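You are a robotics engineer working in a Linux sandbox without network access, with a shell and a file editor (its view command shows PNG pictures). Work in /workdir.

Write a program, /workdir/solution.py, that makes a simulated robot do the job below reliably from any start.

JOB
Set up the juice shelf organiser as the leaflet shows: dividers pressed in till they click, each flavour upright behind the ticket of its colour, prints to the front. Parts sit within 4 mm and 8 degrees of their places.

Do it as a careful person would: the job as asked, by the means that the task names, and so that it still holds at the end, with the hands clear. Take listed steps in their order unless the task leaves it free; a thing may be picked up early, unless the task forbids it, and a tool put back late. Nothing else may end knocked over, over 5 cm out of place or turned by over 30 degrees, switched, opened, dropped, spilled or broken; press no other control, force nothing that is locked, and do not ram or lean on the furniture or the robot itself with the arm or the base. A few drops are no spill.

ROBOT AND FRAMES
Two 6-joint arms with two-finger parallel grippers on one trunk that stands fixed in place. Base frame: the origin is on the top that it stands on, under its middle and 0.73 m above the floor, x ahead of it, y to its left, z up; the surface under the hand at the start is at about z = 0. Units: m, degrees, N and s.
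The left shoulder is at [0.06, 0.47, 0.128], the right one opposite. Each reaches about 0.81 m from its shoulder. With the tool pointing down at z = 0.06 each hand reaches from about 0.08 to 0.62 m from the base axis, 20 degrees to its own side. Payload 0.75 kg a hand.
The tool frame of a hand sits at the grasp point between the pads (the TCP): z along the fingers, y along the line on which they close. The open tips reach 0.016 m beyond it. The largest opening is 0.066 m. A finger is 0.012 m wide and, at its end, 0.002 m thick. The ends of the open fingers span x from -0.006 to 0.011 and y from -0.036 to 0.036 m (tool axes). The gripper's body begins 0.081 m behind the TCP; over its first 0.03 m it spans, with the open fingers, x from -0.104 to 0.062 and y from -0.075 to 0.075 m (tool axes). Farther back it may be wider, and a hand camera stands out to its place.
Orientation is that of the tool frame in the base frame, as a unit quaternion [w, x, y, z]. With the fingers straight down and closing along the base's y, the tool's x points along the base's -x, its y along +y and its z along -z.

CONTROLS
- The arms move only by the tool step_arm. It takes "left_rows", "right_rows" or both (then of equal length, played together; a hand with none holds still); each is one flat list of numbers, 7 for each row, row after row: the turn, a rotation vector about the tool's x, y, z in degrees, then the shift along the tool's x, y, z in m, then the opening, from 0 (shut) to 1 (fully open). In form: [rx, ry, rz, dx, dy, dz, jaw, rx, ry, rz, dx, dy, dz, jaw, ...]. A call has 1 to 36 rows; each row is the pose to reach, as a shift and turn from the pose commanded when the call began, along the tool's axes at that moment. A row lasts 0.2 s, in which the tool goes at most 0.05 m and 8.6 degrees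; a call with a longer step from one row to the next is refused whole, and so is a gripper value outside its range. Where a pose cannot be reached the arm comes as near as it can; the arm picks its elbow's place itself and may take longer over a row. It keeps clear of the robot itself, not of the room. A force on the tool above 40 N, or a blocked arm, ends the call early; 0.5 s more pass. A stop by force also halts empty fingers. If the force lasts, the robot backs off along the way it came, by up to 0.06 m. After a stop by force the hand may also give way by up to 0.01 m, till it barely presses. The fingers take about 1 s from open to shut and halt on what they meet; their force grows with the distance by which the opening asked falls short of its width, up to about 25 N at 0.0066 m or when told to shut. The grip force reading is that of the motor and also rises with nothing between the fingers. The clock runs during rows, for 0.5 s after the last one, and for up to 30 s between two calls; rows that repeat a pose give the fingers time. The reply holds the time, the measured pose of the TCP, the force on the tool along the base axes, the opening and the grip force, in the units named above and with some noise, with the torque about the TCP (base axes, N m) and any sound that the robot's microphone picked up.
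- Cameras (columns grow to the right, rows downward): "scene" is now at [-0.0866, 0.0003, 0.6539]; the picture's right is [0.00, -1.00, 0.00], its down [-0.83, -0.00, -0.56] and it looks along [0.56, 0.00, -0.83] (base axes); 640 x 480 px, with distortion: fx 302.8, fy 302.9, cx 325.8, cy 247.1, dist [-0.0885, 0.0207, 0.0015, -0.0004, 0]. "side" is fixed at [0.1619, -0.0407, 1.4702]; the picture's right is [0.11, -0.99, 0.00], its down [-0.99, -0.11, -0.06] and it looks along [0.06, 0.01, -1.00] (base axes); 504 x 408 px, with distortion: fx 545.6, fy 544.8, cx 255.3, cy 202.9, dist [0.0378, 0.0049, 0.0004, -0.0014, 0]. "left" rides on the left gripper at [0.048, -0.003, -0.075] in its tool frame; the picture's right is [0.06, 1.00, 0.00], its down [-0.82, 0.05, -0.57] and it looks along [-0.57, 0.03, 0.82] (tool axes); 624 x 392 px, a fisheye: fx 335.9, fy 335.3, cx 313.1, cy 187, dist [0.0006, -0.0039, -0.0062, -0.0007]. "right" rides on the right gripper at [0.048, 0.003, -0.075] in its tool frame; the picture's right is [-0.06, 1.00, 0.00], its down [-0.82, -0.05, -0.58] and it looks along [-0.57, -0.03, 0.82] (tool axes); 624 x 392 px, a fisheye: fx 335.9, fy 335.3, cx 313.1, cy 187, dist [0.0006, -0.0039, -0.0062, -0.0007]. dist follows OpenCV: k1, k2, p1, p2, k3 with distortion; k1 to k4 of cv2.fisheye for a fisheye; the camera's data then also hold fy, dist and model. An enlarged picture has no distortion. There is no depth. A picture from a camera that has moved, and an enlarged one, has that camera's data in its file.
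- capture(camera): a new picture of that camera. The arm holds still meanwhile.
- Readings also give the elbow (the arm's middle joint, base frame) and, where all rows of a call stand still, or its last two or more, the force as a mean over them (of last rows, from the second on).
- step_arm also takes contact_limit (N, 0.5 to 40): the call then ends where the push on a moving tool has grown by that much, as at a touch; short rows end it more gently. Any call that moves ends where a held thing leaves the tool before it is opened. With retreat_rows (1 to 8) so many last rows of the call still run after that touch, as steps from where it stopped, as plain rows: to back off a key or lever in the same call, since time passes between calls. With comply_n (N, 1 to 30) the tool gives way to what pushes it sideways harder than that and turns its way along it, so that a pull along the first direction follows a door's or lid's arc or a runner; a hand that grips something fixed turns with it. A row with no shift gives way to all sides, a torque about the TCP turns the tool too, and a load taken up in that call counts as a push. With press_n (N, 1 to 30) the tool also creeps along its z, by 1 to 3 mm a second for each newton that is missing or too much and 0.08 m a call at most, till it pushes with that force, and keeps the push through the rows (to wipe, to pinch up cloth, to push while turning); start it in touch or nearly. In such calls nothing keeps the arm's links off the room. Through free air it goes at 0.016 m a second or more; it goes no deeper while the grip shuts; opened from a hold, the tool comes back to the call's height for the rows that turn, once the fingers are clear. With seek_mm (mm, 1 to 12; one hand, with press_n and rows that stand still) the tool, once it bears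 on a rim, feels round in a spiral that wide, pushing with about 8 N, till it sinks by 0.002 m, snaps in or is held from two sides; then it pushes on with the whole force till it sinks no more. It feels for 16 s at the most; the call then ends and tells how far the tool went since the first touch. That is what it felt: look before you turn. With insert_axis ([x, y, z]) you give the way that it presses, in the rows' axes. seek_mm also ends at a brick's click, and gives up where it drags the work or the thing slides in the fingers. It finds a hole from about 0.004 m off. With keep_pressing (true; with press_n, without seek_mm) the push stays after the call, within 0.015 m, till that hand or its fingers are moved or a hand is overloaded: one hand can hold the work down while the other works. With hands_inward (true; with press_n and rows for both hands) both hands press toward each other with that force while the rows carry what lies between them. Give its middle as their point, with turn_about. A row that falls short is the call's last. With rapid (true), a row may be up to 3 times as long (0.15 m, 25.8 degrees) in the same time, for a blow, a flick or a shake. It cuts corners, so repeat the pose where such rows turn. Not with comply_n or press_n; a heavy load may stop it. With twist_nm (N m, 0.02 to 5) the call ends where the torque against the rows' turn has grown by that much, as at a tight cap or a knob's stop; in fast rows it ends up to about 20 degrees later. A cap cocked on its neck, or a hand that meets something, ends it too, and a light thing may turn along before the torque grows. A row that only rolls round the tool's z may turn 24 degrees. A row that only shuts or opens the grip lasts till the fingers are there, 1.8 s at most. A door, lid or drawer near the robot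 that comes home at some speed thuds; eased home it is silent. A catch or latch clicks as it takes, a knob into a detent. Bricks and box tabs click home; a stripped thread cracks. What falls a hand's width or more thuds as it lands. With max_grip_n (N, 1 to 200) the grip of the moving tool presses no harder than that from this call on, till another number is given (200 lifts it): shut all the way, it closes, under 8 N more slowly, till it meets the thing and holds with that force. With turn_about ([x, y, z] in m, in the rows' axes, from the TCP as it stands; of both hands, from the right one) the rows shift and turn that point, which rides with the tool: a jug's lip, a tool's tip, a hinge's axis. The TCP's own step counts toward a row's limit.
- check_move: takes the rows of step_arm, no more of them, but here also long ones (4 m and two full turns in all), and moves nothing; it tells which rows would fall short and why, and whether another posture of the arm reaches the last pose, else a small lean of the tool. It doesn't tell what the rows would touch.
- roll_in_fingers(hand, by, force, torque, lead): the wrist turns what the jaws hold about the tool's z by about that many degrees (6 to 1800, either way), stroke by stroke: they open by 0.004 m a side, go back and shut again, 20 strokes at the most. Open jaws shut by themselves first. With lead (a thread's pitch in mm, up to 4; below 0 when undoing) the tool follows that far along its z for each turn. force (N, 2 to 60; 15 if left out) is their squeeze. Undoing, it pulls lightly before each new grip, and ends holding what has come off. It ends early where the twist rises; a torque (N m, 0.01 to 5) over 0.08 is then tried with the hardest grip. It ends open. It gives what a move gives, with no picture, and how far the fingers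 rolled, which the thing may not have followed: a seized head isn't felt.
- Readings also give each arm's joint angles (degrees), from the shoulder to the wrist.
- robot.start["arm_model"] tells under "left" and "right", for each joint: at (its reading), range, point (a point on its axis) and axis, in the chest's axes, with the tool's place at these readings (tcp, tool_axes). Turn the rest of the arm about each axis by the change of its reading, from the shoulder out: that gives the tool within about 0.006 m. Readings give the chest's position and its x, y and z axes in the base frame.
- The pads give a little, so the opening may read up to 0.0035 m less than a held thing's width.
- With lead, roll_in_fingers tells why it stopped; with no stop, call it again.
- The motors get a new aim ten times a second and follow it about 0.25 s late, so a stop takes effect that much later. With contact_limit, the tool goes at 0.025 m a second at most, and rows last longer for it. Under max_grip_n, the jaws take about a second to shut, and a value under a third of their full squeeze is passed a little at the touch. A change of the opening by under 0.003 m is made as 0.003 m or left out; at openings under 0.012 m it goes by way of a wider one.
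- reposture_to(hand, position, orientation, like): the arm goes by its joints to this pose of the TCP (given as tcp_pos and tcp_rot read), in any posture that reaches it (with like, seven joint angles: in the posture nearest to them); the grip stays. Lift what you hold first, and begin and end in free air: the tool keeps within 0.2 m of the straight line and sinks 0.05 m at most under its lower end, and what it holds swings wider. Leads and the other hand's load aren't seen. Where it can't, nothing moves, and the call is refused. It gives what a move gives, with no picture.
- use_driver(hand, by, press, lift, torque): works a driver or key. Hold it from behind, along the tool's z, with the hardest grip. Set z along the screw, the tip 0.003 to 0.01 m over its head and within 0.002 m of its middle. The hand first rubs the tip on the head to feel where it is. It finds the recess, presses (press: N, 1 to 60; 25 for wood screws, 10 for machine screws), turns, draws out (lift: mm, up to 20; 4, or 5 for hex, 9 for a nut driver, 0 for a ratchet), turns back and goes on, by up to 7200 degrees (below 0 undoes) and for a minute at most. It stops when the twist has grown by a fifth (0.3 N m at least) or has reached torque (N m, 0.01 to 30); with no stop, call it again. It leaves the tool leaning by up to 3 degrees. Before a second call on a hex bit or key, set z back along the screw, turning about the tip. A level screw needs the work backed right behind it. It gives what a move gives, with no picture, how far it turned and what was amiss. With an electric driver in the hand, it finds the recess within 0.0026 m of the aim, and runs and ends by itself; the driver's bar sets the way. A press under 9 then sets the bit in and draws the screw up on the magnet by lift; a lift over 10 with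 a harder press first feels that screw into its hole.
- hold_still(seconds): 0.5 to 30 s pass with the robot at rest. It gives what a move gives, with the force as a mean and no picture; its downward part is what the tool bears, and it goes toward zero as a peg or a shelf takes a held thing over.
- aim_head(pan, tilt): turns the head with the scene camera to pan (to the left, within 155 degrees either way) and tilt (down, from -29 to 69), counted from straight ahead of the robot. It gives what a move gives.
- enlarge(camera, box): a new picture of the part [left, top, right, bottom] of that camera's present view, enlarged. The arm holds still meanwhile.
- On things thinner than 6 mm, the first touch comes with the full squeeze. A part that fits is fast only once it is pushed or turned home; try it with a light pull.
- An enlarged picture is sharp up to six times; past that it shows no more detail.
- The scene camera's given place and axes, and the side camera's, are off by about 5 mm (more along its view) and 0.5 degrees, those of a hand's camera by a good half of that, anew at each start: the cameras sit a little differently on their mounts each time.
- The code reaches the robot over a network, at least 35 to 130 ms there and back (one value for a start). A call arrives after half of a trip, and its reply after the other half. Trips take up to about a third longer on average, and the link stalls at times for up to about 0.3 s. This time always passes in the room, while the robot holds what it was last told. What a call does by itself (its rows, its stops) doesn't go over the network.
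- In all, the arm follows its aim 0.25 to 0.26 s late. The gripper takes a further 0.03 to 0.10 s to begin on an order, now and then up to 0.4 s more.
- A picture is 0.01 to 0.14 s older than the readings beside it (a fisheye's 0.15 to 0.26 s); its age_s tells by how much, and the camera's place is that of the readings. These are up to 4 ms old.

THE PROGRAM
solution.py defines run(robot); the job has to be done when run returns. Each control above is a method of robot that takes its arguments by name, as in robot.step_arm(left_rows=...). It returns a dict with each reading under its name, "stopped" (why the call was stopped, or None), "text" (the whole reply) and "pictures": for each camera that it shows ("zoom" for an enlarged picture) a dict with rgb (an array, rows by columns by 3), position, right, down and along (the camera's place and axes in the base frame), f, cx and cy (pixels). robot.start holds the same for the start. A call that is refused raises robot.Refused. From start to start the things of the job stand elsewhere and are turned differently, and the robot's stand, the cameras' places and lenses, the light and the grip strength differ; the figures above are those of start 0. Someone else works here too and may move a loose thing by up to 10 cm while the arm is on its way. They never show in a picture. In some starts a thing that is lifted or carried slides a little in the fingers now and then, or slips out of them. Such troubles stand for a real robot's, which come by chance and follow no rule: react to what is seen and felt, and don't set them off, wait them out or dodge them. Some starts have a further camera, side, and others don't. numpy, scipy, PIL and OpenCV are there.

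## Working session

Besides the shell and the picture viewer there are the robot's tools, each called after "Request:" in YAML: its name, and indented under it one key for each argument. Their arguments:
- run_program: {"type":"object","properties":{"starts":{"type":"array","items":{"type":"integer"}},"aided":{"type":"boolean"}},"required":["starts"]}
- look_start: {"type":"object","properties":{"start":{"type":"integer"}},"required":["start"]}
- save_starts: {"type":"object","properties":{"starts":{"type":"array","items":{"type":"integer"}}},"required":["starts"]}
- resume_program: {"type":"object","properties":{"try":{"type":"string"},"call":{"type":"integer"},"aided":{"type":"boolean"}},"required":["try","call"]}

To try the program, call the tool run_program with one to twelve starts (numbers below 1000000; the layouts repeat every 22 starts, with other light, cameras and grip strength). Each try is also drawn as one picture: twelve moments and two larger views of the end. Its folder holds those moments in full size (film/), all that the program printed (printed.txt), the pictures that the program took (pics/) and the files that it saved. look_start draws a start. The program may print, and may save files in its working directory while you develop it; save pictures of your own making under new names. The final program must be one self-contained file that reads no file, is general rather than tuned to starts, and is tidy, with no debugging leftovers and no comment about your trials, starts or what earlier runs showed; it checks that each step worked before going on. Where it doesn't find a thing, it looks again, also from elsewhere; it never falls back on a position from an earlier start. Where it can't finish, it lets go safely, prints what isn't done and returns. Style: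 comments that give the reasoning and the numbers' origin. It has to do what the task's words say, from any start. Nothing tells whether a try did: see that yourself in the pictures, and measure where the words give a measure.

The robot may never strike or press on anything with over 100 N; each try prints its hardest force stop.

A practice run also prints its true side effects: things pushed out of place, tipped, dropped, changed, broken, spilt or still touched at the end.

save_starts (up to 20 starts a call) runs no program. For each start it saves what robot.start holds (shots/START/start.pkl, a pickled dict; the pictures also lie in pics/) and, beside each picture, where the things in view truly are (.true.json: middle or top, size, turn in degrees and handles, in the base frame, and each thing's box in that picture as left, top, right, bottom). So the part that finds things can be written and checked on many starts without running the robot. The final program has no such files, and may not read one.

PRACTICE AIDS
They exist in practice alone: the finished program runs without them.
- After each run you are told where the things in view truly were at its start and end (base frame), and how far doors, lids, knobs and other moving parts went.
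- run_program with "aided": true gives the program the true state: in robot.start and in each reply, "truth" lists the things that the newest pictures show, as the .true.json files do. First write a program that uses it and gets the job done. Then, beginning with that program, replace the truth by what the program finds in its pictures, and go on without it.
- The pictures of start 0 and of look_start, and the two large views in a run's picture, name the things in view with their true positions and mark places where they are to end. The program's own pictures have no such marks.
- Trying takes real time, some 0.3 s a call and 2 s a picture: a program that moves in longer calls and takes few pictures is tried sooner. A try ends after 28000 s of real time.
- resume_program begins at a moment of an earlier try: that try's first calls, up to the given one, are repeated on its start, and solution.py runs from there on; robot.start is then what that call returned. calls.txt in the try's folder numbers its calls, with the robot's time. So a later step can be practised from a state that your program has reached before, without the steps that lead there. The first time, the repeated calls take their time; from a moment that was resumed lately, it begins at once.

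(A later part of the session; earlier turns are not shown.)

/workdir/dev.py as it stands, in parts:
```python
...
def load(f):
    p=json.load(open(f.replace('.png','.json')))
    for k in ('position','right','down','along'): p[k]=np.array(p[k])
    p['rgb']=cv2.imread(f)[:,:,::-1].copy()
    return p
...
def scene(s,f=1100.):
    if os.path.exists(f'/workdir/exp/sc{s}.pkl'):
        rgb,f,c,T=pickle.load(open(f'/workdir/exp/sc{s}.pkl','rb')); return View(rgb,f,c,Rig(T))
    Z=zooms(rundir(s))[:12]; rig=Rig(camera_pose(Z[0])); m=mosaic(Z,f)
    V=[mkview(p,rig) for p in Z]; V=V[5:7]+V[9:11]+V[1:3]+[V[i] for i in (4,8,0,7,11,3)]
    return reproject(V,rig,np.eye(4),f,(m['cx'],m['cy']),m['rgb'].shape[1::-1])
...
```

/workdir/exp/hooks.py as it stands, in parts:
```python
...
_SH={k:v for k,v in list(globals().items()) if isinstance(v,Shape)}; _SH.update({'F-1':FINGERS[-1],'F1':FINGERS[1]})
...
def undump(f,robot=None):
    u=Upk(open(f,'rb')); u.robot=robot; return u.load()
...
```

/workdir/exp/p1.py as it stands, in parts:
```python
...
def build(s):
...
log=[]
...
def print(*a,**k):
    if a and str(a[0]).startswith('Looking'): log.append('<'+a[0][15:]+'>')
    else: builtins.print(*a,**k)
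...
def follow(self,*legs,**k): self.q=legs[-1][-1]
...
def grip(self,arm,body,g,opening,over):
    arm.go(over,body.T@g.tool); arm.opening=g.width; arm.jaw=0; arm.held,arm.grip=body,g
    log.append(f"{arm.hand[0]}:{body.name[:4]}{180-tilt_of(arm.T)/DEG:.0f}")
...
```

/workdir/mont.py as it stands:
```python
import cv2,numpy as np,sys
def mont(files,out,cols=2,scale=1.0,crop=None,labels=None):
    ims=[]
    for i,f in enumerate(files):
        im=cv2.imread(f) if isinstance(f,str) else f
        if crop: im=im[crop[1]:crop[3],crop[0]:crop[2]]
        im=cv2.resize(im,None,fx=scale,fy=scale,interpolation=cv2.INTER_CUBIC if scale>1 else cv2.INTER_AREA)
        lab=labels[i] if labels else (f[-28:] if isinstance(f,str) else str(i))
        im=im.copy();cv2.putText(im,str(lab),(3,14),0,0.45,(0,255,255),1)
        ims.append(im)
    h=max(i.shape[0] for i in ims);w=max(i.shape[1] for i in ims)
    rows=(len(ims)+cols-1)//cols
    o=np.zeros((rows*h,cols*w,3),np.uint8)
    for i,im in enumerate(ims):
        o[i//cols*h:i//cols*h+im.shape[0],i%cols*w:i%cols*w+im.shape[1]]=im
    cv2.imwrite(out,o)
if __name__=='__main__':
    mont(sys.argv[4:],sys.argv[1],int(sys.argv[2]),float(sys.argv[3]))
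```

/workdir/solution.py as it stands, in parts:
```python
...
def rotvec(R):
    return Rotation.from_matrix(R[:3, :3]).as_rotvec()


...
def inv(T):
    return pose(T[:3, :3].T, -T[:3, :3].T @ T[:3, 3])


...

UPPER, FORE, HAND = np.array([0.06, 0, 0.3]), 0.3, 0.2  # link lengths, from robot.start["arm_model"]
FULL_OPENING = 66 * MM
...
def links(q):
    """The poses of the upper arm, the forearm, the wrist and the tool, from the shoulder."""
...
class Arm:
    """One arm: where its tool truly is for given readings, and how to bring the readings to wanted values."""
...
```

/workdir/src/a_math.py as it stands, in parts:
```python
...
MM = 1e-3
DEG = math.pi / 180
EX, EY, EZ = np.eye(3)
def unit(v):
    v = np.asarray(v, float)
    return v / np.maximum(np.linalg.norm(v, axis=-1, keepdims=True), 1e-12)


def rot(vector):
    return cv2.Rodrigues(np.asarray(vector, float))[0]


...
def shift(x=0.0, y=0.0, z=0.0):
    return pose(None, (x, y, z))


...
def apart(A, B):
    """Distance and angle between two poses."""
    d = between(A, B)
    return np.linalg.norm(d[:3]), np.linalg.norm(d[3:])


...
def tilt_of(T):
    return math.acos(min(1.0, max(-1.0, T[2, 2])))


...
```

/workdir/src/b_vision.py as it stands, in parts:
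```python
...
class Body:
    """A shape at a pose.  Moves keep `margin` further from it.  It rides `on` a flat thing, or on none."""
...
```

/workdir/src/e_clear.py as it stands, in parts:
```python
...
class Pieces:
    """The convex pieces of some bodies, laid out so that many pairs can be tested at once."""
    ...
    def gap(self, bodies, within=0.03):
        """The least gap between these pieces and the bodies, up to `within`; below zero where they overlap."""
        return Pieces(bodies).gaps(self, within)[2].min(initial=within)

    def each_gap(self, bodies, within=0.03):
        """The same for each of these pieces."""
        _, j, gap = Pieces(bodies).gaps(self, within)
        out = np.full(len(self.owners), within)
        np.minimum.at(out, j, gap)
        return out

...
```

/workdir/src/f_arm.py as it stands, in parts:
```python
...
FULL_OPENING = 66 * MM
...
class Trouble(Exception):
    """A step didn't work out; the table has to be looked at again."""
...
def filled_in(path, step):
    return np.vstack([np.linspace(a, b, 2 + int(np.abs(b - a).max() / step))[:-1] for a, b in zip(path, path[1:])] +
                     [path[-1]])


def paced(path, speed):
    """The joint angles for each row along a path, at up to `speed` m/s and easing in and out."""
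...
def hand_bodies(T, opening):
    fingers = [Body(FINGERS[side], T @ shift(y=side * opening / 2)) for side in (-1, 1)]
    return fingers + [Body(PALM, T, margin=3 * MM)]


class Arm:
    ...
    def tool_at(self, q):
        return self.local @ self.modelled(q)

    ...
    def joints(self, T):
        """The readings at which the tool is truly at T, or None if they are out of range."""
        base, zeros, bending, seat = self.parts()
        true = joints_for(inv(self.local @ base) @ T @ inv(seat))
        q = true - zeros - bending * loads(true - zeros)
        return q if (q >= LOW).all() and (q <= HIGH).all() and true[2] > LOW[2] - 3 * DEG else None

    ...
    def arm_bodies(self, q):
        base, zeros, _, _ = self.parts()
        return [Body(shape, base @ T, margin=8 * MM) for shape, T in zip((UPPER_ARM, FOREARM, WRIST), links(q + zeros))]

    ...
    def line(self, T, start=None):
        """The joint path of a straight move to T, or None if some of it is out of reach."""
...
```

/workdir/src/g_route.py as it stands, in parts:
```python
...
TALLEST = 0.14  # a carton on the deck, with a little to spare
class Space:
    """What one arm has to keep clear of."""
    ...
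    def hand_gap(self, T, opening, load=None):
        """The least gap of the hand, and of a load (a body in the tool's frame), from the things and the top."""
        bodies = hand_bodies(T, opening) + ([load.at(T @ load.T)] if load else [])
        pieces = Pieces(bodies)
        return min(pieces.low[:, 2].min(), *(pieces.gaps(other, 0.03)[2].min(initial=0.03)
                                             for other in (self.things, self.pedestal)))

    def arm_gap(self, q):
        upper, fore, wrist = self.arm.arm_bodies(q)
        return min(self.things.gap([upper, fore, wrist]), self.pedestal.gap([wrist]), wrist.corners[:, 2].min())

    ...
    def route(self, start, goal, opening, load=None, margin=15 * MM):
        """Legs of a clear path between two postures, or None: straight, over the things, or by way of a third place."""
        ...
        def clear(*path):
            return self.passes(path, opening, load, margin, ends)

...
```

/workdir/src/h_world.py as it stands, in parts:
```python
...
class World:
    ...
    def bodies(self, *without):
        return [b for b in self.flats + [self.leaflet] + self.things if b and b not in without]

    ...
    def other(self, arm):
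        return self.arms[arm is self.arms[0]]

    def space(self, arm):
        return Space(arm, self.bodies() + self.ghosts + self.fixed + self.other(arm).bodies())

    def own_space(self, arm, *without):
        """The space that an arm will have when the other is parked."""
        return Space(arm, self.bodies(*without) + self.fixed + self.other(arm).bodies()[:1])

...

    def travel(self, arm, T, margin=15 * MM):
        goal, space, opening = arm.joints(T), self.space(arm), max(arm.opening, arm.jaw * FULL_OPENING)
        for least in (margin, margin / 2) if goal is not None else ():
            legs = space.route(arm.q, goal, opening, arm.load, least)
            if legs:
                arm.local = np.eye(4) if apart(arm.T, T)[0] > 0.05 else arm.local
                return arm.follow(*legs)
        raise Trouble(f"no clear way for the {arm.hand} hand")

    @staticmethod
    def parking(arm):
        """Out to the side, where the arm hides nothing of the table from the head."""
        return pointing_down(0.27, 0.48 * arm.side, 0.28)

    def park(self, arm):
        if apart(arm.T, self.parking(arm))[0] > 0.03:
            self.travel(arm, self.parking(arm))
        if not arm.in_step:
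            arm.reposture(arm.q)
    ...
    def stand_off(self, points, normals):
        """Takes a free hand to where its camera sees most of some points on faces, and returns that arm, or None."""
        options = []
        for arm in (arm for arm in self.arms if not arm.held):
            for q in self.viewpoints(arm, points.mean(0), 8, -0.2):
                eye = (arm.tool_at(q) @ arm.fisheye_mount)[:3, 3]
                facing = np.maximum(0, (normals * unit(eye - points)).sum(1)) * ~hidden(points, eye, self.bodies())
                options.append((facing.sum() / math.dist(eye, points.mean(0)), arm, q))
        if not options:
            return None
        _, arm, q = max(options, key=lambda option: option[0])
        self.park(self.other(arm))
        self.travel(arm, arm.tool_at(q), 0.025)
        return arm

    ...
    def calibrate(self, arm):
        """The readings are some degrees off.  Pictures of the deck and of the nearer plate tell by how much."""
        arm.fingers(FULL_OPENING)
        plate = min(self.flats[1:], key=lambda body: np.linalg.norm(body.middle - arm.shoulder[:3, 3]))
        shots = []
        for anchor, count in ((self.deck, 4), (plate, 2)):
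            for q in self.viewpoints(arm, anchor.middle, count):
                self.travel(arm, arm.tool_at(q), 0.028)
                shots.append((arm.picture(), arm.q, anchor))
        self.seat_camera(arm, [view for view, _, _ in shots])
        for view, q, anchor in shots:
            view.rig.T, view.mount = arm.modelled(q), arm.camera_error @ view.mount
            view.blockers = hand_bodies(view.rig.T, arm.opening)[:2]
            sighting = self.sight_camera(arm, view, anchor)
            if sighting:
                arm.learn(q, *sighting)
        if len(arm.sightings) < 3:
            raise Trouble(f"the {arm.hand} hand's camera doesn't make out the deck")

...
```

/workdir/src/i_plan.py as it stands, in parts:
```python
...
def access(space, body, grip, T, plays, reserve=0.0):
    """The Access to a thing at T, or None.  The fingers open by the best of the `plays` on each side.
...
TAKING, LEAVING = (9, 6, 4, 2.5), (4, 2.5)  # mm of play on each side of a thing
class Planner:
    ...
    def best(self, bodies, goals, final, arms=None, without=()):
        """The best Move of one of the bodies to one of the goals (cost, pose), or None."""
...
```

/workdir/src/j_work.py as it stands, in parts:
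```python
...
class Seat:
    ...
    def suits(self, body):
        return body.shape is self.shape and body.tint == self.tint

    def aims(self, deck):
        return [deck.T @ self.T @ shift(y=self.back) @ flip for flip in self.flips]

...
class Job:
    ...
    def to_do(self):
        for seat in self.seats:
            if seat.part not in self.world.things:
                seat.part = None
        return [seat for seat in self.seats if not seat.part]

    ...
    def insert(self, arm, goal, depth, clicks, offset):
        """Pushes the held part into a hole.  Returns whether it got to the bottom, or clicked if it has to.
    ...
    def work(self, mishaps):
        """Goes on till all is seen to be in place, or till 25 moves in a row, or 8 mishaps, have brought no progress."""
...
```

```bash
cd /workdir; ./lg 025_start29 480 545 '   f ' ; ls runs/025_start29/dbg | awk -F_ '$1>=490 && $1<=545' | grep jpg | tr '\n' ' '
```

```text
481 1084  look deck [-0.9 0 0 0 0 0] local [-0.1 0.1 0.1 0 0 0] sup 0.58 322
482 1084  in_hand orange carton [3.8 -1.6 -0.4 0.1 -2.0 0.1] share 0.51 views 2 open 46.6 [68.3 -23.8 130.9] TRUE [68.4 -24.1 132.0] yaw 0 t
490 1105  lower orange carton True [163.1 5.2 16.0] lean 2 [0.5 0 -0.8 0 0 -0.1] [66.5 -0.3 75.2] TRUE [65.4 -1.3 76.0] yaw 0 tilt 0
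493 1108  look deck [0.1 0.5 0 0 0 0.1] local [-0.2 0.3 0.3 0.1 0.1 0] sup 0.74 108
494 1108  sight 0.56 2
494 1108  check back orange carton True 1.2 mm 0.1 deg [65.6 -1.6 75.1] TRUE [65.4 -1.3 76.0] yaw 0 tilt 0
496 1118  look_at guava carton [-1.9 -1.6 -2.1 -0.5 0 -0.1] share 0.32
496 1118 grip right guava carton [556.8 -458.8 20.9] at [0.0 0 64.0] w 46 lean 30 open 64
502 1131  gripped 44.5 [-1.6 0.6 -1.9 0 0 -0.3]
506 1144  in_hand guava carton [0.4 -0.1 -0.5 -0.3 -0.3 -0.4] share 0.56 views 1 open 44.5 [-228.7 284.5 96.1] TRUE [-231.8 285.9 98.0] yaw 
511 1156  lower guava carton True [440.0 -300.0 7.5] lean 60 [-0.4 -0.6 -1.3 0 -0.1 0.1] [-229.9 286.4 66.1] TRUE [-230.8 286.0 68.0] yaw -1
515 1166  look_at guava carton [-2.9 0 0.4 0.1 0 0.5] share 0.87
515 1166 grip right guava carton [437.1 -300.2 67.9] at [0.0 0 99.0] w 46 lean 10 open 64
521 1180  gripped 44.5 [0.1 0.4 -0.8 -0.1 -0.1 -0.1]
525 1192  look deck [-0.3 -0.4 0 0 0 0.4] local [-0.3 0 0.5 0 0.1 0] sup 0.50 224
526 1192  in_hand guava carton [0.0 0 0 0 0 0] share 02 views 2 open 44.5 [-65.1 -63.0 128.9] 
528 1196  look deck [0.3 0.9 0 0 0 -0.1] local [-0.3 0.1 0.5 0 0.1 0] sup 0.49 219
529 1196  in_hand guava carton [0.0 0 0 0 0 0] share -0.15 views 2 open 44.5 [-66.6 -63.9 127.6] 
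537 1217  lower guava carton True [297.1 37.3 16.0] lean 10 [-0.4 0.5 0.3 0 0.1 -0.1] [-66.3 -41.1 76.3] 
540 1221  look deck [0.4 0 0 0 0 -0.9] local [0.1 0.1 1.2 0 0 0] sup 0.78 43
541 1221  sight -0.21 2
545 1232  sight -0.21 1
545 1232  check front guava carton False 3.4 mm 1.0 deg [-63.9 -38.3 76.0] 
545 1232 PRINT Looking again: the front guava carton didn't stay
0494_check0.jpg 0494_check1.jpg 0496_at0.jpg 0506_hand0.jpg 0515_at0.jpg 0526_hand0.jpg 0526_hand1.jpg 0529_hand0.jpg 0529_hand1.jpg 0541_check0.jpg 0541_check1.jpg 0544_lookfail0.jpg 0545_check0.jpg 
```

```bash
cd /workdir; d=runs/025_start29/dbg; python3 mont.py v/a.jpg 3 0.55 $d/0496_at0.jpg $d/0506_hand0.jpg $d/0515_at0.jpg $d/0526_hand0.jpg $d/0526_hand1.jpg $d/0541_check0.jpg; python3 -c "
import cv2; print(cv2.imread('v/a.jpg').shape)"
```

```text
(686, 1056, 3)
```

View /workdir/v/a.jpg

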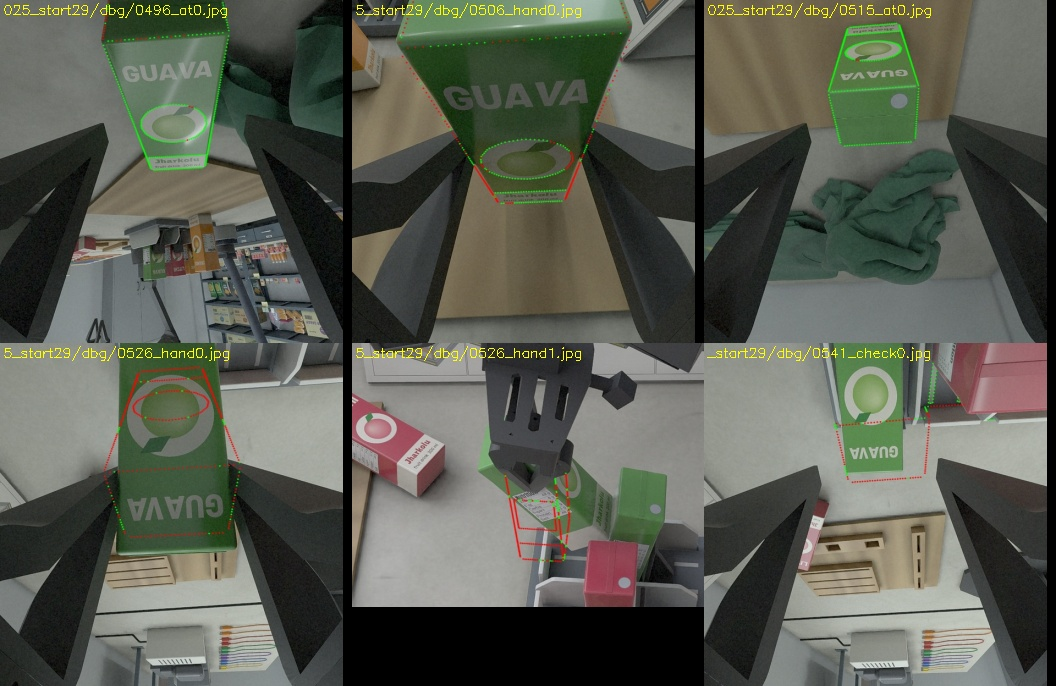

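```bash
cd /workdir; cat src/g_route.py; sed -n 519,528p runs/025_start29/calls.txt | cut -c1-200; ls runs/025_start29/snap | sort -n | tr '\n' ' '
```

```text
# ------------------------------------------------------------------ ways through free air

TALLEST = 0.14  # a carton on the deck, with a little to spare


class Space:
    """What one arm has to keep clear of."""

    def __init__(self, arm, bodies):
        self.arm, self.things = arm, Pieces(bodies)
        self.pedestal = Pieces(arm.bodies()[:1])

    def hand_gap(self, T, opening, load=None):
        """The least gap of the hand, and of a load (a body in the tool's frame), from the things and the top."""
        bodies = hand_bodies(T, opening) + ([load.at(T @ load.T)] if load else [])
        pieces = Pieces(bodies)
        return min(pieces.low[:, 2].min(), *(pieces.gaps(other, 0.03)[2].min(initial=0.03)
                                             for other in (self.things, self.pedestal)))

    def arm_gap(self, q):
        upper, fore, wrist = self.arm.arm_bodies(q)
        return min(self.things.gap([upper, fore, wrist]), self.pedestal.gap([wrist]), wrist.corners[:, 2].min())

    def gap(self, q, opening, load=None):
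        T = self.arm.tool_at(q)
        upper, fore, _ = self.arm.arm_bodies(q)
        hand = hand_bodies(T, opening) + ([load.at(T @ load.T)] if load else [])
        return min(self.hand_gap(T, opening, load), self.arm_gap(q), Pieces([upper, fore]).gap(hand) + 8 * MM)

    def passes(self, path, opening, load, margin, ends):
        """Whether a path keeps the margin.  Near an end (place, gap) that has less, it only has to draw away."""
        fine = filled_in(path, 1.5 * DEG)
        since, last = 1.0, self.arm.tool_at(fine[0])
        for q in fine:
            T = self.arm.tool_at(q)
            distance, angle = apart(last, T)
            since, last = since - distance - 0.15 * angle, T
            if since < 0 or q is fine[0]:
                gap = self.gap(q, opening, load)
                needed = min([margin] + [g + 0.12 * np.linalg.norm(T[:3, 3] - p) - MM for p, g in ends])
                if gap < needed:
                    return False
                since = max(4 * MM, gap - 0.5 * needed)
        return True

    def raised(self, q, height, opening, load):
        """A straight way up till all of the hand and its load is above `height`; drawn in, if the reach needs it."""
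        T = self.arm.tool_at(q)
        bodies = hand_bodies(T, opening) + ([load.at(T @ load.T)] if load else [])
        rise = height - Pieces(bodies).low[:, 2].min()
        if rise < 3 * MM:
            return [q]
        inward = unit((self.arm.shoulder[:3, 3] - T[:3, 3]) * [1, 1, 0])
        for drawn in (0, 0.02, 0.04, 0.07, 0.1, 0.14, -0.05):
            path = self.arm.line(shift(*rise * EZ + drawn * inward) @ T, T)
            if path:
                return [q] + path
        return None

    def route(self, start, goal, opening, load=None, margin=15 * MM):
        """Legs of a clear path between two postures, or None: straight, over the things, or by way of a third place."""
        ends = [(self.arm.tool_at(q)[:3, 3], self.gap(q, opening, load)) for q in (start, goal)]

        def clear(*path):
            return self.passes(path, opening, load, margin, ends)

        far = np.linalg.norm(ends[0][0] - ends[1][0]) > 0.08
        if not far and clear(start, goal):
            return [[goal]]
        # Things may have been moved, but none is taller than a carton, so a long way is safest above that height.
        ways = []
        for height in (TALLEST + 0.015, TALLEST + 0.04, TALLEST + 0.08, 0.11, 0.085, 0.0):
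            up, down = (self.raised(q, height, opening, load) for q in (start, goal))
            if up and down and clear(*up, up[-1]) and clear(*down, down[-1]):
                ways.append((up, down))
                if clear(up[-1], down[-1]):
                    return [leg for leg in (up[1:], down[-1:], down[-2::-1]) if len(leg)]
        random = np.random.default_rng(0)
        for (up, down), _ in itertools.product(ways[:2], range(25)):
            via = up[-1] + (down[-1] - up[-1]) * random.uniform(0, 1, 6)
            via = np.clip(via + random.normal(0, 1, 6) * [0.15, 0.1, 0.15, 0.1, 0.2, 0.3] - [0, 0.15, 0, 0, 0, 0], LOW, HIGH)
            if self.gap(via, opening, load) > margin and clear(up[-1], via, down[-1]):
                return [leg for leg in (up[1:], [via], down[-1:], down[-2::-1]) if len(leg)]
        return None
519 1174.7 s step_arm
520 1176.9 s step_arm
521 1179.8 s step_arm
522 1182.2 s step_arm
523 1190.0 s step_arm
524 1191.9 s step_arm
525 1192.0 s enlarge
526 1192.4 s enlarge
527 1196.1 s step_arm
528 1196.2 s enlarge
45.pkl 64.pkl 88.pkl 104.pkl 118.pkl 134.pkl 159.pkl 182.pkl 205.pkl 229.pkl 254.pkl 276.pkl 299.pkl 319.pkl 344.pkl 365.pkl 385.pkl 413.pkl 416.pkl 429.pkl 469.pkl 494.pkl 513.pkl 545.pkl 560.pkl 579.pkl 599.pkl 601.pkl 614.pkl 634.pkl 661.pkl 663.pkl 676.pkl 695.pkl 714.pkl 728.pkl 737.pkl 751.pkl 765.pkl 775.pkl 789.pkl 809.pkl 829.pkl 846.pkl 860.pkl 867.pkl 881.pkl 889.pkl 
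```

```bash
cd /workdir; cat py; sed -n 70,200p dev.py | grep -n "def \|^class" ; cat > exp/r1.py <<'E'
exec(open('/workdir/dev.py').read())
J=undump('runs/025_start29/snap/513.pkl'); W=J.world; P=J.planner
seat=J.to_do()[0]; print(seat.name)
body=[b for b in J.loose if seat.suits(b)][0]
mv=P.best([body],[(0,T) for T in seat.aims(W.deck)],True)
arm=mv.arm; print(arm.hand,mv.access.lifts)
W.things.remove(body); arm.held,arm.grip=body,mv.grip
start=arm.joints(shift(*mv.access.lifts[-1])@body.T@mv.grip.tool)
way=access(W.own_space(arm),body,arm.grip,mv.goal,LEAVING); print(way.lifts)
goal=arm.joints(shift(*way.lifts[-1])@mv.goal@arm.grip.tool)
sp=W.own_space(arm)
legs=sp.route(start,goal,.0445,arm.load,.015)
print(len(legs))
last=start
for leg in legs:
    print('leg')
    for q in paced([last,*leg],.18)[::2]:
        T=arm.tool_at(q); B=T@arm.load.T
        print(np.round(B[:3,3]/MM),'tilt %.0f gap %.1f'%(tilt_of(B)/DEG,sp.gap(q,.0445,arm.load)/MM),np.round(q/DEG))
    last=leg[-1]
E
./py exp/r1.py
```

```text
#!/bin/bash
export OMP_NUM_THREADS=1 OPENBLAS_NUM_THREADS=1 PYTHONPATH=/workdir:$PYTHONPATH
exec python3 "$@"
2:def rundir(s): return f'009_start{s}' if s==8 or s>10 else f'008_start{s}'
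3:def mosaic(pics,f=1100.):
13:def scene(s,f=1100.):
19:def truth(s):
23:class FakeRobot:
24:    def __init__(s,n=0): s.start=pickle.load(open(f'/workdir/shots/{n}/start.pkl','rb'))
25:def down(x,y,z,yaw=0.0): return flat_pose(x,y,z,yaw)@turn(EY,math.pi)
26:def parked():
front guava carton
right [array([0.  , 0.  , 0.03])]
[array([0.  , 0.  , 0.05]), array([0.  , 0.02, 0.05])]
3
leg
[ 440. -300.   47.] tilt 0 gap 22.9 [ 28.  13.  87. -12.  85. 123.]
[ 440. -300.   99.] tilt 0 gap 18.1 [ 28.  12.  78. -12.  95. 121.]
[ 440. -300.  143.] tilt 0 gap 11.2 [ 28.  13.  69. -12. 103. 120.]
[ 440. -300.  155.] tilt 0 gap 8.9 [ 28.  13.  66. -12. 106. 120.]
leg
[ 439. -292.  155.] tilt 1 gap 9.1 [ 29.  14.  65. -12. 106. 117.]
[ 435. -261.  156.] tilt 2 gap 11.1 [ 32.  16.  62. -11. 106. 106.]
[ 429. -231.  158.] tilt 4 gap 13.7 [ 35.  18.  58. -10. 106.  95.]
[ 420. -202.  158.] tilt 5 gap 16.0 [ 38.  20.  55.  -9. 106.  84.]
[ 410. -174.  159.] tilt 6 gap 16.8 [ 41.  22.  52.  -8. 106.  73.]
[ 399. -147.  159.] tilt 6 gap 15.2 [ 44.  24.  49.  -7. 106.  61.]
[ 386. -122.  159.] tilt 7 gap 14.2 [ 47.  25.  46.  -6. 106.  50.]
[372. -97. 159.] tilt 6 gap 13.9 [ 50.  27.  43.  -5. 106.  39.]
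[357. -72. 159.] tilt 6 gap 14.1 [ 53.  29.  40.  -4. 106.  28.]
[341. -49. 158.] tilt 5 gap 15.0 [ 56.  31.  36.  -3. 106.  17.]
[323. -26. 157.] tilt 4 gap 15.7 [ 59.  33.  33.  -2. 106.   7.]
[304.  -3. 156.] tilt 2 gap 14.4 [ 62.  35.  30.  -1. 106.  -4.]
[287.  16. 155.] tilt 0 gap 13.7 [ 64.  37.  28.   0. 106. -13.]
[282.  21. 155.] tilt 0 gap 13.6 [ 65.  37.  27.   1. 106. -16.]
leg
[284.  26. 143.] tilt 0 gap 7.7 [ 65.  37.  29.   1. 104. -16.]
[294.  46.  96.] tilt 0 gap 9.9 [ 65.  40.  34.   0.  96. -17.]
[298.  56.  73.] tilt 0 gap 16.9 [ 65.  42.  35.   0.  93. -17.]
```

```bash
cd /workdir; cp -r src src_bak_025; cat src/a_math.py | sed -n 1,94p | grep -n "import\|^def " ; cat exp/p1.py; cat exp/ed.py; ./lg 025_start26 530 592 '   f ' | cut -c1-150
```

```text
1:import collections
2:import copy
3:import contextlib
4:import functools
5:import itertools
6:import math
8:import cv2
9:import numpy as np
10:from scipy.optimize import least_squares
11:from scipy.spatial import ConvexHull, cKDTree
12:from scipy.spatial.transform import Rotation
22:def unit(v):
27:def rot(vector):
31:def rotvec(R):
35:def pose(R=None, p=(0, 0, 0)):
43:def shift(x=0.0, y=0.0, z=0.0):
47:def turn(axis, angle):
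51:def flat_pose(x, y, z, yaw):
55:def inv(T):
59:def apply(T, points):
63:def nudge(T, d):
68:def between(A, B):
73:def apart(A, B):
79:def level_part(T):
83:def yaw_of(T):
87:def tilt_of(T):
91:def wrap(angle):
# offline: kinematic dry run of the whole job
from dev import *
F=pickle.load(open('exp/flat.pkl','rb')); LO=pickle.load(open('exp/loose.pkl','rb'))
def build(s):
    W=World.__new__(World); W.arms=parked()
    W.fixed=[Body(POST_FOOT,np.eye(4),margin=5*MM),Body(POST, shift(x=6 * MM) @ turn(EY, -12 * DEG), margin=8 * MM)]
    W.deck,W.tray,W.board,W.leaflet=(Body(sh,T,n) for sh,T,n in zip((DECK,TRAY,BOARD,LEAFLET),F[s][1:],('deck','tray','board','leaflet')))
    W.leaflet.margin=3*MM; W.fixed.append(Body(WALL,level_part(W.leaflet.T),margin=.01)); W.things=[]; W.ghosts=[]; W.mirages=[]; W.missing=[]; W.lanes=FLAVOURS
    for b in stock_on(W.tray.T): W.add(b)
    for b,n in zip(W.things[4:],('guava','orange','litchi')): b.tint=n; b.name=n+' ticket'
    for t,T in LO[s]: W.add(Body(STOP if t=='stop' else CARTON,T if T[0,3]<.66 and (s,t,T[0,3]>.53)!=(12,'stop',True) else flat_pose(.15,.2,0,0),t,t))
    return W
log=[]
import builtins
def print(*a,**k):
    if a and str(a[0]).startswith('Looking'): log.append('<'+a[0][15:]+'>')
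    else: builtins.print(*a,**k)
import dev; dev.print=print
def follow(self,*legs,**k): self.q=legs[-1][-1]
def fingers(self,o,n=0): self.jaw=o/FULL_OPENING; self.opening=o
Arm.follow=follow; Arm.fingers=fingers; Arm.reposture=lambda s,q:None
World.look=lambda *a,**k:None; World.look_at=lambda *a:None; World.head_view=lambda *a:[]; World.look_in_hand=lambda *a:1.0; World.survey=lambda s:[s.park(a) for a in s.arms]
def grip(self,arm,body,g,opening,over):
    arm.go(over,body.T@g.tool); arm.opening=g.width; arm.jaw=0; arm.held,arm.grip=body,g
    log.append(f"{arm.hand[0]}:{body.name[:4]}{180-tilt_of(arm.T)/DEG:.0f}")
def lower(self,arm,goal,*a):
    arm.go(goal@arm.grip.tool); log[-1]+=f">{180-tilt_of(arm.T)/DEG:.0f}"+('' if self.world.deck and level_at(goal[:3,3],[self.world.deck]) else '*'); return True
def check(self,seat,body,arm=None): seat.part=body
Job.grip=grip; Job.insert=Job.set_down=lower; Job.check=check
_sa=Job.set_aside
def set_aside(self,body,kept_clear=(),depth=0):
    log.append(f"[{sys._getframe(2 if sys._getframe(1).f_code.co_name=='<genexpr>' else 1).f_code.co_name[:4]}{sys._getframe(1).f_lineno} {body.name[:4]} {body.middle[0]:.2f},{body.middle[1]:.2f}]")
    if len(log)>42 or time.time()-t0>100: raise StopIteration
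    return _sa(self,body,kept_clear,depth)
Job.set_aside=set_aside
for s in map(int,sys.argv[1:]):
    log.clear(); t0=time.time(); W=build(s); J=Job(W)
    try: J.work((Trouble,))
    except (StopIteration,RuntimeError): pass
    print(s,'left',len(J.to_do()),'%.0fs'%(time.time()-t0),'deck %.0f y %.0f tray %.2f'%(yaw_of(W.deck.T)/DEG,W.deck.T[1,3]/MM,W.tray.T[1,3]),' '.join(l for l in log if not(l[0] in 'lr' and l[-1]!='*' and 'deck' not in l and max(map(int,__import__('re').findall(r'\d+',l)))<25)),flush=True)

def sub(f,a,b,n=1):
    f='/workdir/src/'+f+'.py' if '/' not in f else f
    s=open(f).read(); assert s.count(a)>=1,(f,a[:60]); open(f,'w').write(s.replace(a,b) if n==0 else s.replace(a,b,n))
def cut(f,a,b,new):
    f='/workdir/src/'+f+'.py' if '/' not in f else f
    s=open(f).read(); i=s.index(a); j=s.index(b,i) if b else len(s); open(f,'w').write(s[:i]+new+s[j:])
531 1205  gripped 44.8 [0.5 0.1 0.7 0.3 0 0.2]
535 1216  in_hand litchi carton [0 0.8 -0.4 0.6 0 0] share 0.46 views 1 open 44.8 [14.5 262.5 94.1] TRUE [14.0 262.8 94.0] yaw 168 tilt 1
554 1257  lower litchi carton True [260.0 -270.0 7.5] lean 40 [1.6 0.4 0.8 0.4 -0.5 -0.1] [14.2 262.6 68.3] TRUE [14.9 262.6 69.0] yaw 168 t
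558 1264  look_at litchi carton [0 -1.0 0.6 0.4 0.1 -0.1] share 0.84
558 1264 grip right litchi carton [260.1 -271.4 68.1] at [0.0 0 99.0] w 46 lean 0 open 64
564 1278  gripped 44.8 [0.3 -0.3 -0.3 0 -0.1 0.1]
568 1291  look deck [-0.9 -0.3 0 0 0 0.3] local [0.9 -0.8 0.2 -0.2 -0.3 0] sup 0.67 256
569 1291  in_hand litchi carton [-0.2 1.6 1.1 1.9 0.1 -0.8] share 0.50 views 2 open 44.8 [1.7 -62.4 135.4] TRUE [2.0 -62.8 139.0] yaw 0 tilt
580 1318  lower litchi carton True [210.8 30.8 16.0] lean 2 [0.1 1.1 -2.5 0.2 0 -0.1] [0.2 -40.9 73.5] TRUE [-0.7 -41.8 76.0] yaw 1 tilt 0
583 1322  look deck [-0.1 3.2 0 0 0 -0.3] local [0 0 0.2 0 0 0] sup 0.69 65
584 1322  sight 0.44 2
584 1322  check front litchi carton False 4.7 mm 0.7 deg [1.0 -45.2 75.8] TRUE [-0.7 -41.8 76.0] yaw 1 tilt 0
586 1326  look deck [0 0.7 0 0 0 0] local [0.4 -0.3 -0.8 -0.1 -0.1 0] sup 0.75 95
586 1326  look_at litchi carton [-5.2 -6.8 1.0 -3.9 2.4 -0.5] share 0.63
586 1326 grip right litchi carton [212.1 34.1 76.7] at [0.0 0 99.0] w 46 lean 5 open 58
```

```bash
cd /workdir; cat > exp/e1.py <<'E'
import sys; sys.path.insert(0,'/workdir/exp'); from ed import *
cut('g_route','    def gap(self, q, opening, load=None):',None,'''    def gap(self, q, opening, load=None):
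        """The least gap of all of the arm.  One within the arm counts threefold, since it is known so much better."""
        T = self.arm.tool_at(q)
        upper, fore, _ = self.arm.arm_bodies(q)
        own = Pieces([upper, fore]).gap(hand_bodies(T, opening) + ([load.at(T @ load.T)] if load else [])) + 8 * MM
        return min(self.hand_gap(T, opening, load), self.arm_gap(q), 3 * own)

    def toll(self, path, length, opening, load, ends):
        """What a path costs for passing things by less than 26 mm, and its tightest posture.  It may not come within
        7 mm, which the tool strays by; near an end (place, gap) that has less, it only has to draw away."""
        toll, at, tightest = 0.0, 0.0, (math.inf, None)
        while at < length:
            q = np.array([np.interp(at / length, np.linspace(0, 1, len(path)), column) for column in np.transpose(path)])
            gap, place = self.gap(q, opening, load), self.arm.tool_at(q)[:3, 3]
            if gap < min([7 * MM] + [least + 0.1 * math.dist(place, end) - MM for end, least in ends]):
                return math.inf, q
            step = max(4 * MM, 0.7 * gap)
            toll += 15 * step * (max(0, 0.026 - gap) / 0.02) ** 2
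            at, tightest = at + step, min(tightest, (gap, q), key=lambda t: t[0])
        return toll, tightest[1]

    def stopovers(self, q, opening, load):
        """A posture and others above and beside it, each with the height of the lowest point of hand and load."""
        T = self.arm.tool_at(q)
        lowest = Pieces(hand_bodies(T, opening) + ([load.at(T @ load.T)] if load else [])).low[:, 2].min()
        inward = unit((self.arm.shoulder - T)[:3, 3] * [1, 1, 0])
        steps = [0 * EZ] + [rot(EZ * angle * DEG) @ inward * distance
                            for distance in (0.025, 0.055, 0.11) for angle in (0, -40, 40, -80, 80, 180)]
        found = [(q, lowest)]
        for height in sorted({max(lowest, z) for z in (0, 0.1, TALLEST + 0.015, TALLEST + 0.04, TALLEST + 0.1)}):
            for step in steps[int(height == lowest):]:
                there = self.arm.joints(shift(*step + (height - lowest) * EZ) @ T)
                if there is not None and np.abs(there - q).max() < 70 * DEG:
                    found.append((there, height))
        return found

    def route(self, start, goal, opening, load=None):
        """Legs of a clear path between two postures, or None.  The cheapest way by the stopovers around both is sought
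        over and over, and its legs are tried as they come up."""
        out, back = (self.stopovers(q, opening, load) for q in (start, goal))
        nodes, heights = (np.array(column) for column in zip(*out, *back))
        tools = np.array([self.arm.tool_at(q) for q in nodes])
        steps, turns = tools[None, :, :3, 3] - tools[:, None, :3, 3], nodes[None] - nodes[:, None]
        lengths = np.linalg.norm(steps, axis=2) + 0.15 * np.abs(turns).max(2) + 1e-6
        # Things may have been moved, but none is taller than a carton, so a long way is safest above that height.
        low = np.clip((TALLEST + 0.04 - np.minimum.outer(heights, heights)) / 0.06, 0, 1)
        costs = 0.06 + lengths + 4 * low * np.linalg.norm(steps[..., :2], axis=2)
        ends = [(tools[k, :3, 3], self.gap(nodes[k], opening, load)) for k in (0, len(out))]
        legs, untried = {}, np.ones_like(costs)
        while len(legs) < 200:
            # The more legs have been tried, the less is hoped of the others.
            before = dijkstra(costs + 0.015 * len(legs) * untried, indices=0, return_predecessors=True)[1]
            way, j = [], len(out)
            while before[j] >= 0:
                way, j = [(before[j], j)] + way, before[j]
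            if all(leg in legs for leg in way):
                return [legs[leg] for leg in way] or None
            i, j = next(leg for leg in way if leg not in legs)
            straight = (i < len(out)) == (j < len(out)) and self.arm.line(tools[j], tools[i])
            legs[i, j], untried[i, j] = straight or [nodes[j]], 0
            toll, q = self.toll([nodes[i], *legs[i, j]], lengths[i, j], opening, load, ends)
            # Legs that pass the same tight place will fare no better.
            share = np.clip(((q - nodes)[:, None] * turns).sum(2) / ((turns ** 2).sum(2) + 1e-9), 0, 1)
            near = np.linalg.norm(nodes[:, None] + share[..., None] * turns - q, axis=2) < 3 * DEG
            costs += min(0.3, 0.3 * toll) * near * untried
            costs[i, j] += toll
        return None
''')
sub('a_math','from scipy.spatial import ConvexHull, cKDTree','from scipy.sparse.csgraph import dijkstra\nfrom scipy.spatial import ConvexHull')
cut('h_world','    def travel(','    @staticmethod\n    def parking','''    def travel(self, arm, T):
        goal, opening = arm.joints(T), max(arm.opening, arm.jaw * FULL_OPENING)
        legs = goal is not None and self.space(arm).route(arm.q, goal, opening, arm.load)
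        if not legs:
            raise Trouble(f"no clear way for the {arm.hand} hand")
        arm.local = np.eye(4) if apart(arm.T, T)[0] > 0.05 else arm.local
        arm.follow(*legs)

''')
sub('h_world','''        return Space(arm, self.bodies() + self.ghosts + self.fixed + self.other(arm).bodies())
''','''        doubt = 0 if arm.sightings else 0.02  # an arm that hasn't been measured yet is some degrees off
        return Space(arm, [Body(b.shape, b.T, margin=b.margin + doubt)
                           for b in self.bodies() + self.ghosts + self.fixed + self.other(arm).bodies()])
''')
sub('h_world','arm.tool_at(q), 0.025)','arm.tool_at(q))')
sub('h_world','arm.tool_at(q), 0.028)','arm.tool_at(q))')
E
python3 exp/e1.py; grep -n cKDTree src/*.py exp/*.py dev.py | head -3
cat >> exp/p1.py <<'E'
E
python3 - <<'E'
s=open('/workdir/exp/p1.py').read()
s=s.replace("W.things=[];","W.things=[]; [a.sightings.append(0) for a in W.arms];")
s=s.replace("for s in map(int,sys.argv[1:]):\n    log.clear();","""ST=[]
_rt=Space.route; _tl=Space.toll; NT=[0]
def toll(*a): NT[0]+=1; return _tl(*a)
def route(self,a,b,o,l=None):
    t=time.time(); NT[0]=0; r=_rt(self,a,b,o,l); t=time.time()-t
    if r:
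        P=filled_in([a]+[q for leg in r for q in leg],1*DEG); g=min(self.gap(q,o,l) for q in P)
        ST.append((t,NT[0],len(r),g/MM,min(self.gap(q,o,l) for q in (a,b))/MM))
    else: ST.append((t,NT[0],0,99,99))
    return r
Space.route=route; Space.toll=toll
for s in map(int,sys.argv[1:]):
    ST.clear(); log.clear();""")
s=s.replace("    print(s,'left'","    A=np.array(ST); print('   routes %d time %.0f max %.1f tolls %.1f legs %.1f tight'%(len(A),A[:,0].sum(),A[:,0].max(),A[:,1].mean(),A[:,2].mean()),[(round(a[3]),round(a[4])) for a in ST if a[3]<9.5])\n    print(s,'left'")
open('/workdir/exp/p1.py','w').write(s)
E
(./py exp/p1.py 7 0 1 > /tmp/a.txt 2>&1 &  ./py exp/p1.py 11 16 21 > /tmp/b.txt 2>&1; wait); cat /tmp/a.txt /tmp/b.txt | cut -c1-420
```

```text
exp/e1.py:70:sub('a_math','from scipy.spatial import ConvexHull, cKDTree','from scipy.sparse.csgraph import dijkstra\nfrom scipy.spatial import ConvexHull')
   routes 47 time 64 max 6.5 tolls 46.8 legs 2.3 tight [(3, 3), (-9, -9), (-20, -20), (6, 6)]
7 left 3 77s deck 180 y -0 tray 0.35 [brin325 litc 0.39,-0.07] l:litc39>50* r:deck0 [fill306 stop 0.46,0.55] l:stop30>60* [fill306 guav 0.54,-0.49] r:guav30>60* <no clear way for the right hand> <no clear way for the right hand> <no clear way for the right hand> <no clear way for the right hand> <no clear way for the right hand> <no clear way for the right hand> <no clear way for the right hand> <no clear way for the
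   routes 42 time 58 max 6.2 tolls 46.0 legs 2.2 tight []
0 left 3 67s deck 180 y -0 tray 0.35 r:deck0 [fill306 stop 0.44,0.16] l:stop20>70* <no clear way for the right hand> <no clear way for the right hand> <no clear way for the right hand> <no clear way for the right hand> <no clear way for the right hand> <no clear way for the right hand> <no clear way for the right hand> <no clear way for the right hand> <no clear way for the right hand>
   routes 46 time 25 max 5.2 tolls 17.0 legs 2.8 tight [(8, 8), (-9, -9), (7, 7), (9, 14)]
1 left 0 38s deck -180 y 40 tray 0.35 l:deck0 [fill306 stop 0.47,0.16] l:stop20>70* [fill306 guav 0.14,-0.10] r:guav28>60* <no clear way for the left hand>>10 [fill306 oran 0.14,-0.34] r:oran30>60*
   routes 27 time 68 max 7.6 tolls 69.4 legs 1.8 tight []
11 left 10 75s deck 180 y 0 tray 0.30 l:deck0 [fill306 stop 0.50,0.20] l:stop10>10* l:stop40 <no clear way for the left hand> <no clear way for the left hand> <no clear way for the left hand> <no clear way for the left hand> <no clear way for the left hand> <no clear way for the left hand> <no clear way for the left hand> <no clear way for the left hand> <no clear way for the left hand>
   routes 43 time 65 max 7.7 tolls 48.3 legs 2.2 tight [(-4, -4), (3, 3)]
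16 left 3 75s deck 180 y -0 tray 0.38 r:deck0 [fill306 guav 0.54,-0.50] <no clear way for the right hand> [fill306 guav 0.54,-0.50] r:guav50>40* <no clear way for the right hand> <no clear way for the right hand> <no clear way for the right hand> <no clear way for the right hand> <no clear way for the right hand> <no clear way for the right hand> <no clear way for the right hand> <no clear way for the right hand>
   routes 44 time 62 max 6.3 tolls 45.3 legs 2.3 tight [(7, 7), (9, 14)]
21 left 3 72s deck -180 y 0 tray 0.38 l:deck0 [fill306 stop 0.55,0.34] l:stop31>60* [fill306 guav 0.43,-0.48] r:guav48>40* <no clear way for the right hand> <no clear way for the right hand> <no clear way for the right hand> <no clear way for the right hand> <no clear way for the right hand> <no clear way for the right hand> <no clear way for the right hand> <no clear way for the right hand> <no clear way for the rig
```

```bash
cd /workdir; cat > exp/r2.py <<'E'
src=open('/workdir/exp/p1.py').read().split("for s in map(int")[0]; exec(src)
def why(sp,q,o,l):
    arm=sp.arm; T=arm.tool_at(q); hand=hand_bodies(T,o)+([l.at(T@l.T)] if l else []); out=[]
    names=['f','f','palm','load']
    for n,b in list(zip(names,hand))+list(zip(['upper','fore','wrist'],arm.arm_bodies(q))):
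        g=sp.things.each_gap([b]); k=g.argmin(); ow=sp.things.owners[k]
        out.append((round(g[k]/MM),n,[kk for kk,v in _SH.items() if v is ow.shape][0],np.round(ow.middle/MM).astype(int).tolist()))
    u,f,w=arm.arm_bodies(q); out.append((round(3*(Pieces([u,f]).gap(hand)+.008)/MM),'own')); out.append((round(sp.pedestal.gap(hand+[w])/MM),'ped')); out.append((round(Pieces(hand).low[:,2].min()/MM),'top'))
    return min(out,key=lambda o:o[0])
seen=[0]
def route2(self,a,b,o,l=None):
    r=_rt(self,a,b,o,l)
    for q in (a,b):
        if self.gap(q,o,l)<.002: print('END',q is b,why(self,q,o,l),np.round(self.arm.tool_at(q)[:3,3]/MM),'open',o,l and l.name)
    if not r:
        print('FAIL',self.arm.hand,[np.round(self.arm.tool_at(q)[:3,3]/MM) for q in (a,b)],np.round(a/DEG),np.round(b/DEG),[why(self,q,o,l) for q in (a,b)])
        for q in (a,b):
            S=self.stopovers(q,o,l); print(collections.Counter((round(h/MM),self.gap(x,o,l)>.007) for x,h in S))
        C=collections.Counter()
        def toll(s,*x):
            t,q=_tl(s,*x)
            if t==math.inf: C[str(why(s,q,o,l)[1:])]+=1
            return t,q
        Space.toll=toll; _rt(self,a,b,o,l); Space.toll=_tl; print(C.most_common(4)); raise StopIteration
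    return r
Space.route=route2
for s in map(int,sys.argv[1:]):
    print('==',s); log.clear(); t0=time.time(); W=build(s); J=Job(W)
    try: J.work((Trouble,))
    except (StopIteration,RuntimeError): pass
E
(./py exp/r2.py 7 0 1 > /tmp/a.txt 2>&1 &  ./py exp/r2.py 11 16 > /tmp/b.txt 2>&1; wait); cat /tmp/a.txt /tmp/b.txt | sed 's/array//g; s/  */ /g' | cut -c1-330
```

```text
== 7
Traceback (most recent call last):
 File "/workdir/exp/r2.py", line 29, in <module>
 try: J.work((Trouble,))
 ~~~~~~^^^^^^^^^^^^
 File "<string>", line 379, in work
 File "<string>", line 328, in bring_deck
 File "<string>", line 113, in park
 File "<string>", line 100, in travel
 File "/workdir/exp/r2.py", line 14, in route2
 if self.gap(q,o,l)<.002: print('END',q is b,why(self,q,o,l),np.round(self.arm.tool_at(q)[:3,3]/MM),'open',o,l and l.name)
 ~~~^^^^^^^^^^^^
 File "/workdir/exp/r2.py", line 7, in why
 out.append((round(g[k]/MM),n,[kk for kk,v in _SH.items() if v is ow.shape][0],np.round(ow.middle/MM).astype(int).tolist()))
 ^^^
NameError: name '_SH' is not defined. Did you mean: '_sa'?
== 11
Traceback (most recent call last):
 File "/workdir/exp/r2.py", line 29, in <module>
 try: J.work((Trouble,))
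 ~~~~~~^^^^^^^^^^^^
 File "<string>", line 377, in work
 File "<string>", line 295, in fill
 File "<string>", line 206, in put
 File "<string>", line 120, in hover
 File "<string>", line 100, in travel
 File "/workdir/exp/r2.py", line 16, in route2
 print('FAIL',self.arm.hand,[np.round(self.arm.tool_at(q)[:3,3]/MM) for q in (a,b)],np.round(a/DEG),np.round(b/DEG),[why(self,q,o,l) for q in (a,b)])
 ~~~^^^^^^^^^^^^
 File "/workdir/exp/r2.py", line 7, in why
 out.append((round(g[k]/MM),n,[kk for kk,v in _SH.items() if v is ow.shape][0],np.round(ow.middle/MM).astype(int).tolist()))
 ^^^
NameError: name '_SH' is not defined. Did you mean: '_sa'?
```

```bash
cd /workdir; sed -i 's/in _SH.items()/in dev._SH.items()/' exp/r2.py
(./py exp/r2.py 7 0 1 > /tmp/a.txt 2>&1 &  ./py exp/r2.py 11 16 > /tmp/b.txt 2>&1; wait); cat /tmp/a.txt /tmp/b.txt | sed 's/array//g; s/  */ /g; s/np.True_/T/g; s/np.False_/F/g; s/\. / /g' | cut -c1-330
```

```text
== 7
END False (-9, 'own') [407 100 98.] open 0.054 None
END True (-20, 'own') [ 565 -507 72.] open 0.064 None
FAIL right [([ 425., -247., 146.]), ([286., 56., 181.])] [ 36 12 91 -10 73 -112.] [ 65 43 32 4 95 156.] [(26, 'load', 'BOARD', [365, -279, 4]), (14, 'load', 'DIVIDER', [319, 0, 30])]
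Counter({(155, T): 18, (180, T): 18, (34, T): 16, (100, T): 16, (240, T): 14, (34, F): 3, (100, F): 3, (240, F): 1})
Counter({(70, F): 9, (100, F): 8, (70, T): 7, (155, T): 4, (100, T): 3, (155, F): 2, (180, T): 2, (180, F): 1, (240, F): 1})
[("('load', 'CARTON', [286, 0, 76])", 129), ("('own',)", 24), ("('load', 'DIVIDER', [319, 0, 30])", 13), ("('load', 'CARTON', [220, 0, 76])", 6)]
== 0
FAIL right [([ 371., -389., 146.]), ([286., 56., 181.])] [ 10 -2 109 8 78 58.] [ 65 43 32 4 95 156.] [(27, 'load', 'BOARD', [363, -274, 4]), (14, 'load', 'DIVIDER', [319, 0, 30])]
Counter({(155, T): 19, (180, T): 19, (35, T): 18, (100, T): 18, (240, F): 14, (240, T): 2, (35, F): 1, (100, F): 1})
Counter({(70, F): 9, (100, F): 8, (70, T): 7, (155, T): 4, (100, T): 3, (155, F): 2, (180, T): 2, (180, F): 1, (240, F): 1})
[("('load', 'CARTON', [286, 0, 76])", 81), ("('own',)", 38), ("('load', 'CARTON', [437, -261, 68])", 27), ("('load', 'CARTON', [220, 0, 76])", 11)]
== 1
END False (-9, 'own') [ 96 175 48.] open 0.022000000000000002 None
FAIL left [([ 140., -121., 139.]), ([306., 103., 182.])] [-82 50 28 -1 92 8.] [ -59 23 68 5 98 -148.] [(26, 'top'), (14, 'load', 'DIVIDER', [339, 40, 30])]
Counter({(26, T): 13, (100, T): 5, (26, F): 3, (155, T): 3, (180, T): 2, (100, F): 1})
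Counter({(155, F): 16, (70, T): 14, (100, T): 10, (180, F): 9, (100, F): 8, (70, F): 4})
[("('own',)", 50), ("('load', 'DIVIDER', [207, 40, 30])", 41), ("('load', 'CARTON', [174, 40, 76])", 34), ("('load', 'CARTON', [240, 40, 76])", 26)]
== 11
FAIL left [([419., 126., 52.]), ([162., -24., 106.])] [-29 34 84 -43 70 -71.] [-63 47 53 -44 103 116.] [(19, 'palm', 'LEAFLET', [569, -14, 131]), (3, 'own')]
Counter({(100, T): 18, (155, T): 18, (180, T): 18, (240, T): 16, (27, T): 10, (27, F): 9, (240, F): 1})
Counter({(33, F): 16, (100, F): 13, (155, F): 12, (180, F): 8, (100, T): 2, (240, F): 2, (33, T): 1})
[("('own',)", 131), ("('load', 'DIVIDER', [187, 0, 30])", 23), ("('load', 'DIVIDER', [319, 0, 30])", 11), ("('load', 'STOP', [220, -36, 42])", 6)]
== 16
END True (-4, 'own') [ 553 -563 66.] open 0.064 None
FAIL right [([154., 4., 173.]), ([ 553., -563., 66.])] [ 79 25 65 0 90 -11.] [-25 54 48 41 107 65.] [(21, 'f', 'CARTON', [220, 0, 76]), (-4, 'own')]
Counter({(157, T): 17, (180, T): 17, (240, T): 15, (157, F): 1, (180, F): 1, (240, F): 1})
Counter({(100, F): 12, (155, F): 12, (46, F): 11, (180, F): 9, (46, T): 6, (100, T): 3, (240, F): 3})
[("('own',)", 184), ("('f', 'CARTON', [493, -172, 68])", 6), ("('f', 'CARTON', [220, 0, 76])", 1)]
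```

```bash
cd /workdir; cat src/*.py > solution.py; cat >> solution.py <<'E'
def run(robot):
    arm=Arm(robot,'right')
    print(robot.start['arm_model']['right']['range'])
    for b in (100,105,110,115,120,125):
        q=np.radians([0,-25,75,0,90,-165]); T=arm.shoulder@links(q)[3]
        like=np.insert(np.degrees(q)*[1,1,1,1,1,1],2,0)
        r=robot.reposture_to(hand='right',position=T[:3,3].tolist(),like=like.tolist(),orientation=np.roll(Rotation.from_matrix(T[:3,:3]).as_quat(),1).tolist())
        rows=[]
        for roll in range(-165,166,15):
            q[4],q[5]=b*DEG,roll*DEG; D=inv(T)@arm.shoulder@links(q)[3]
            rows+=[float(x) for x in (*rotvec(D)/DEG,*D[:3,3],1.0)]
        try: print(b,robot.check_move(right_rows=rows)['text'][:420].replace('\n',' | '))
        except robot.Refused as e: print(b,'refused',str(e)[:300])
E
```

```text
(no output)
```

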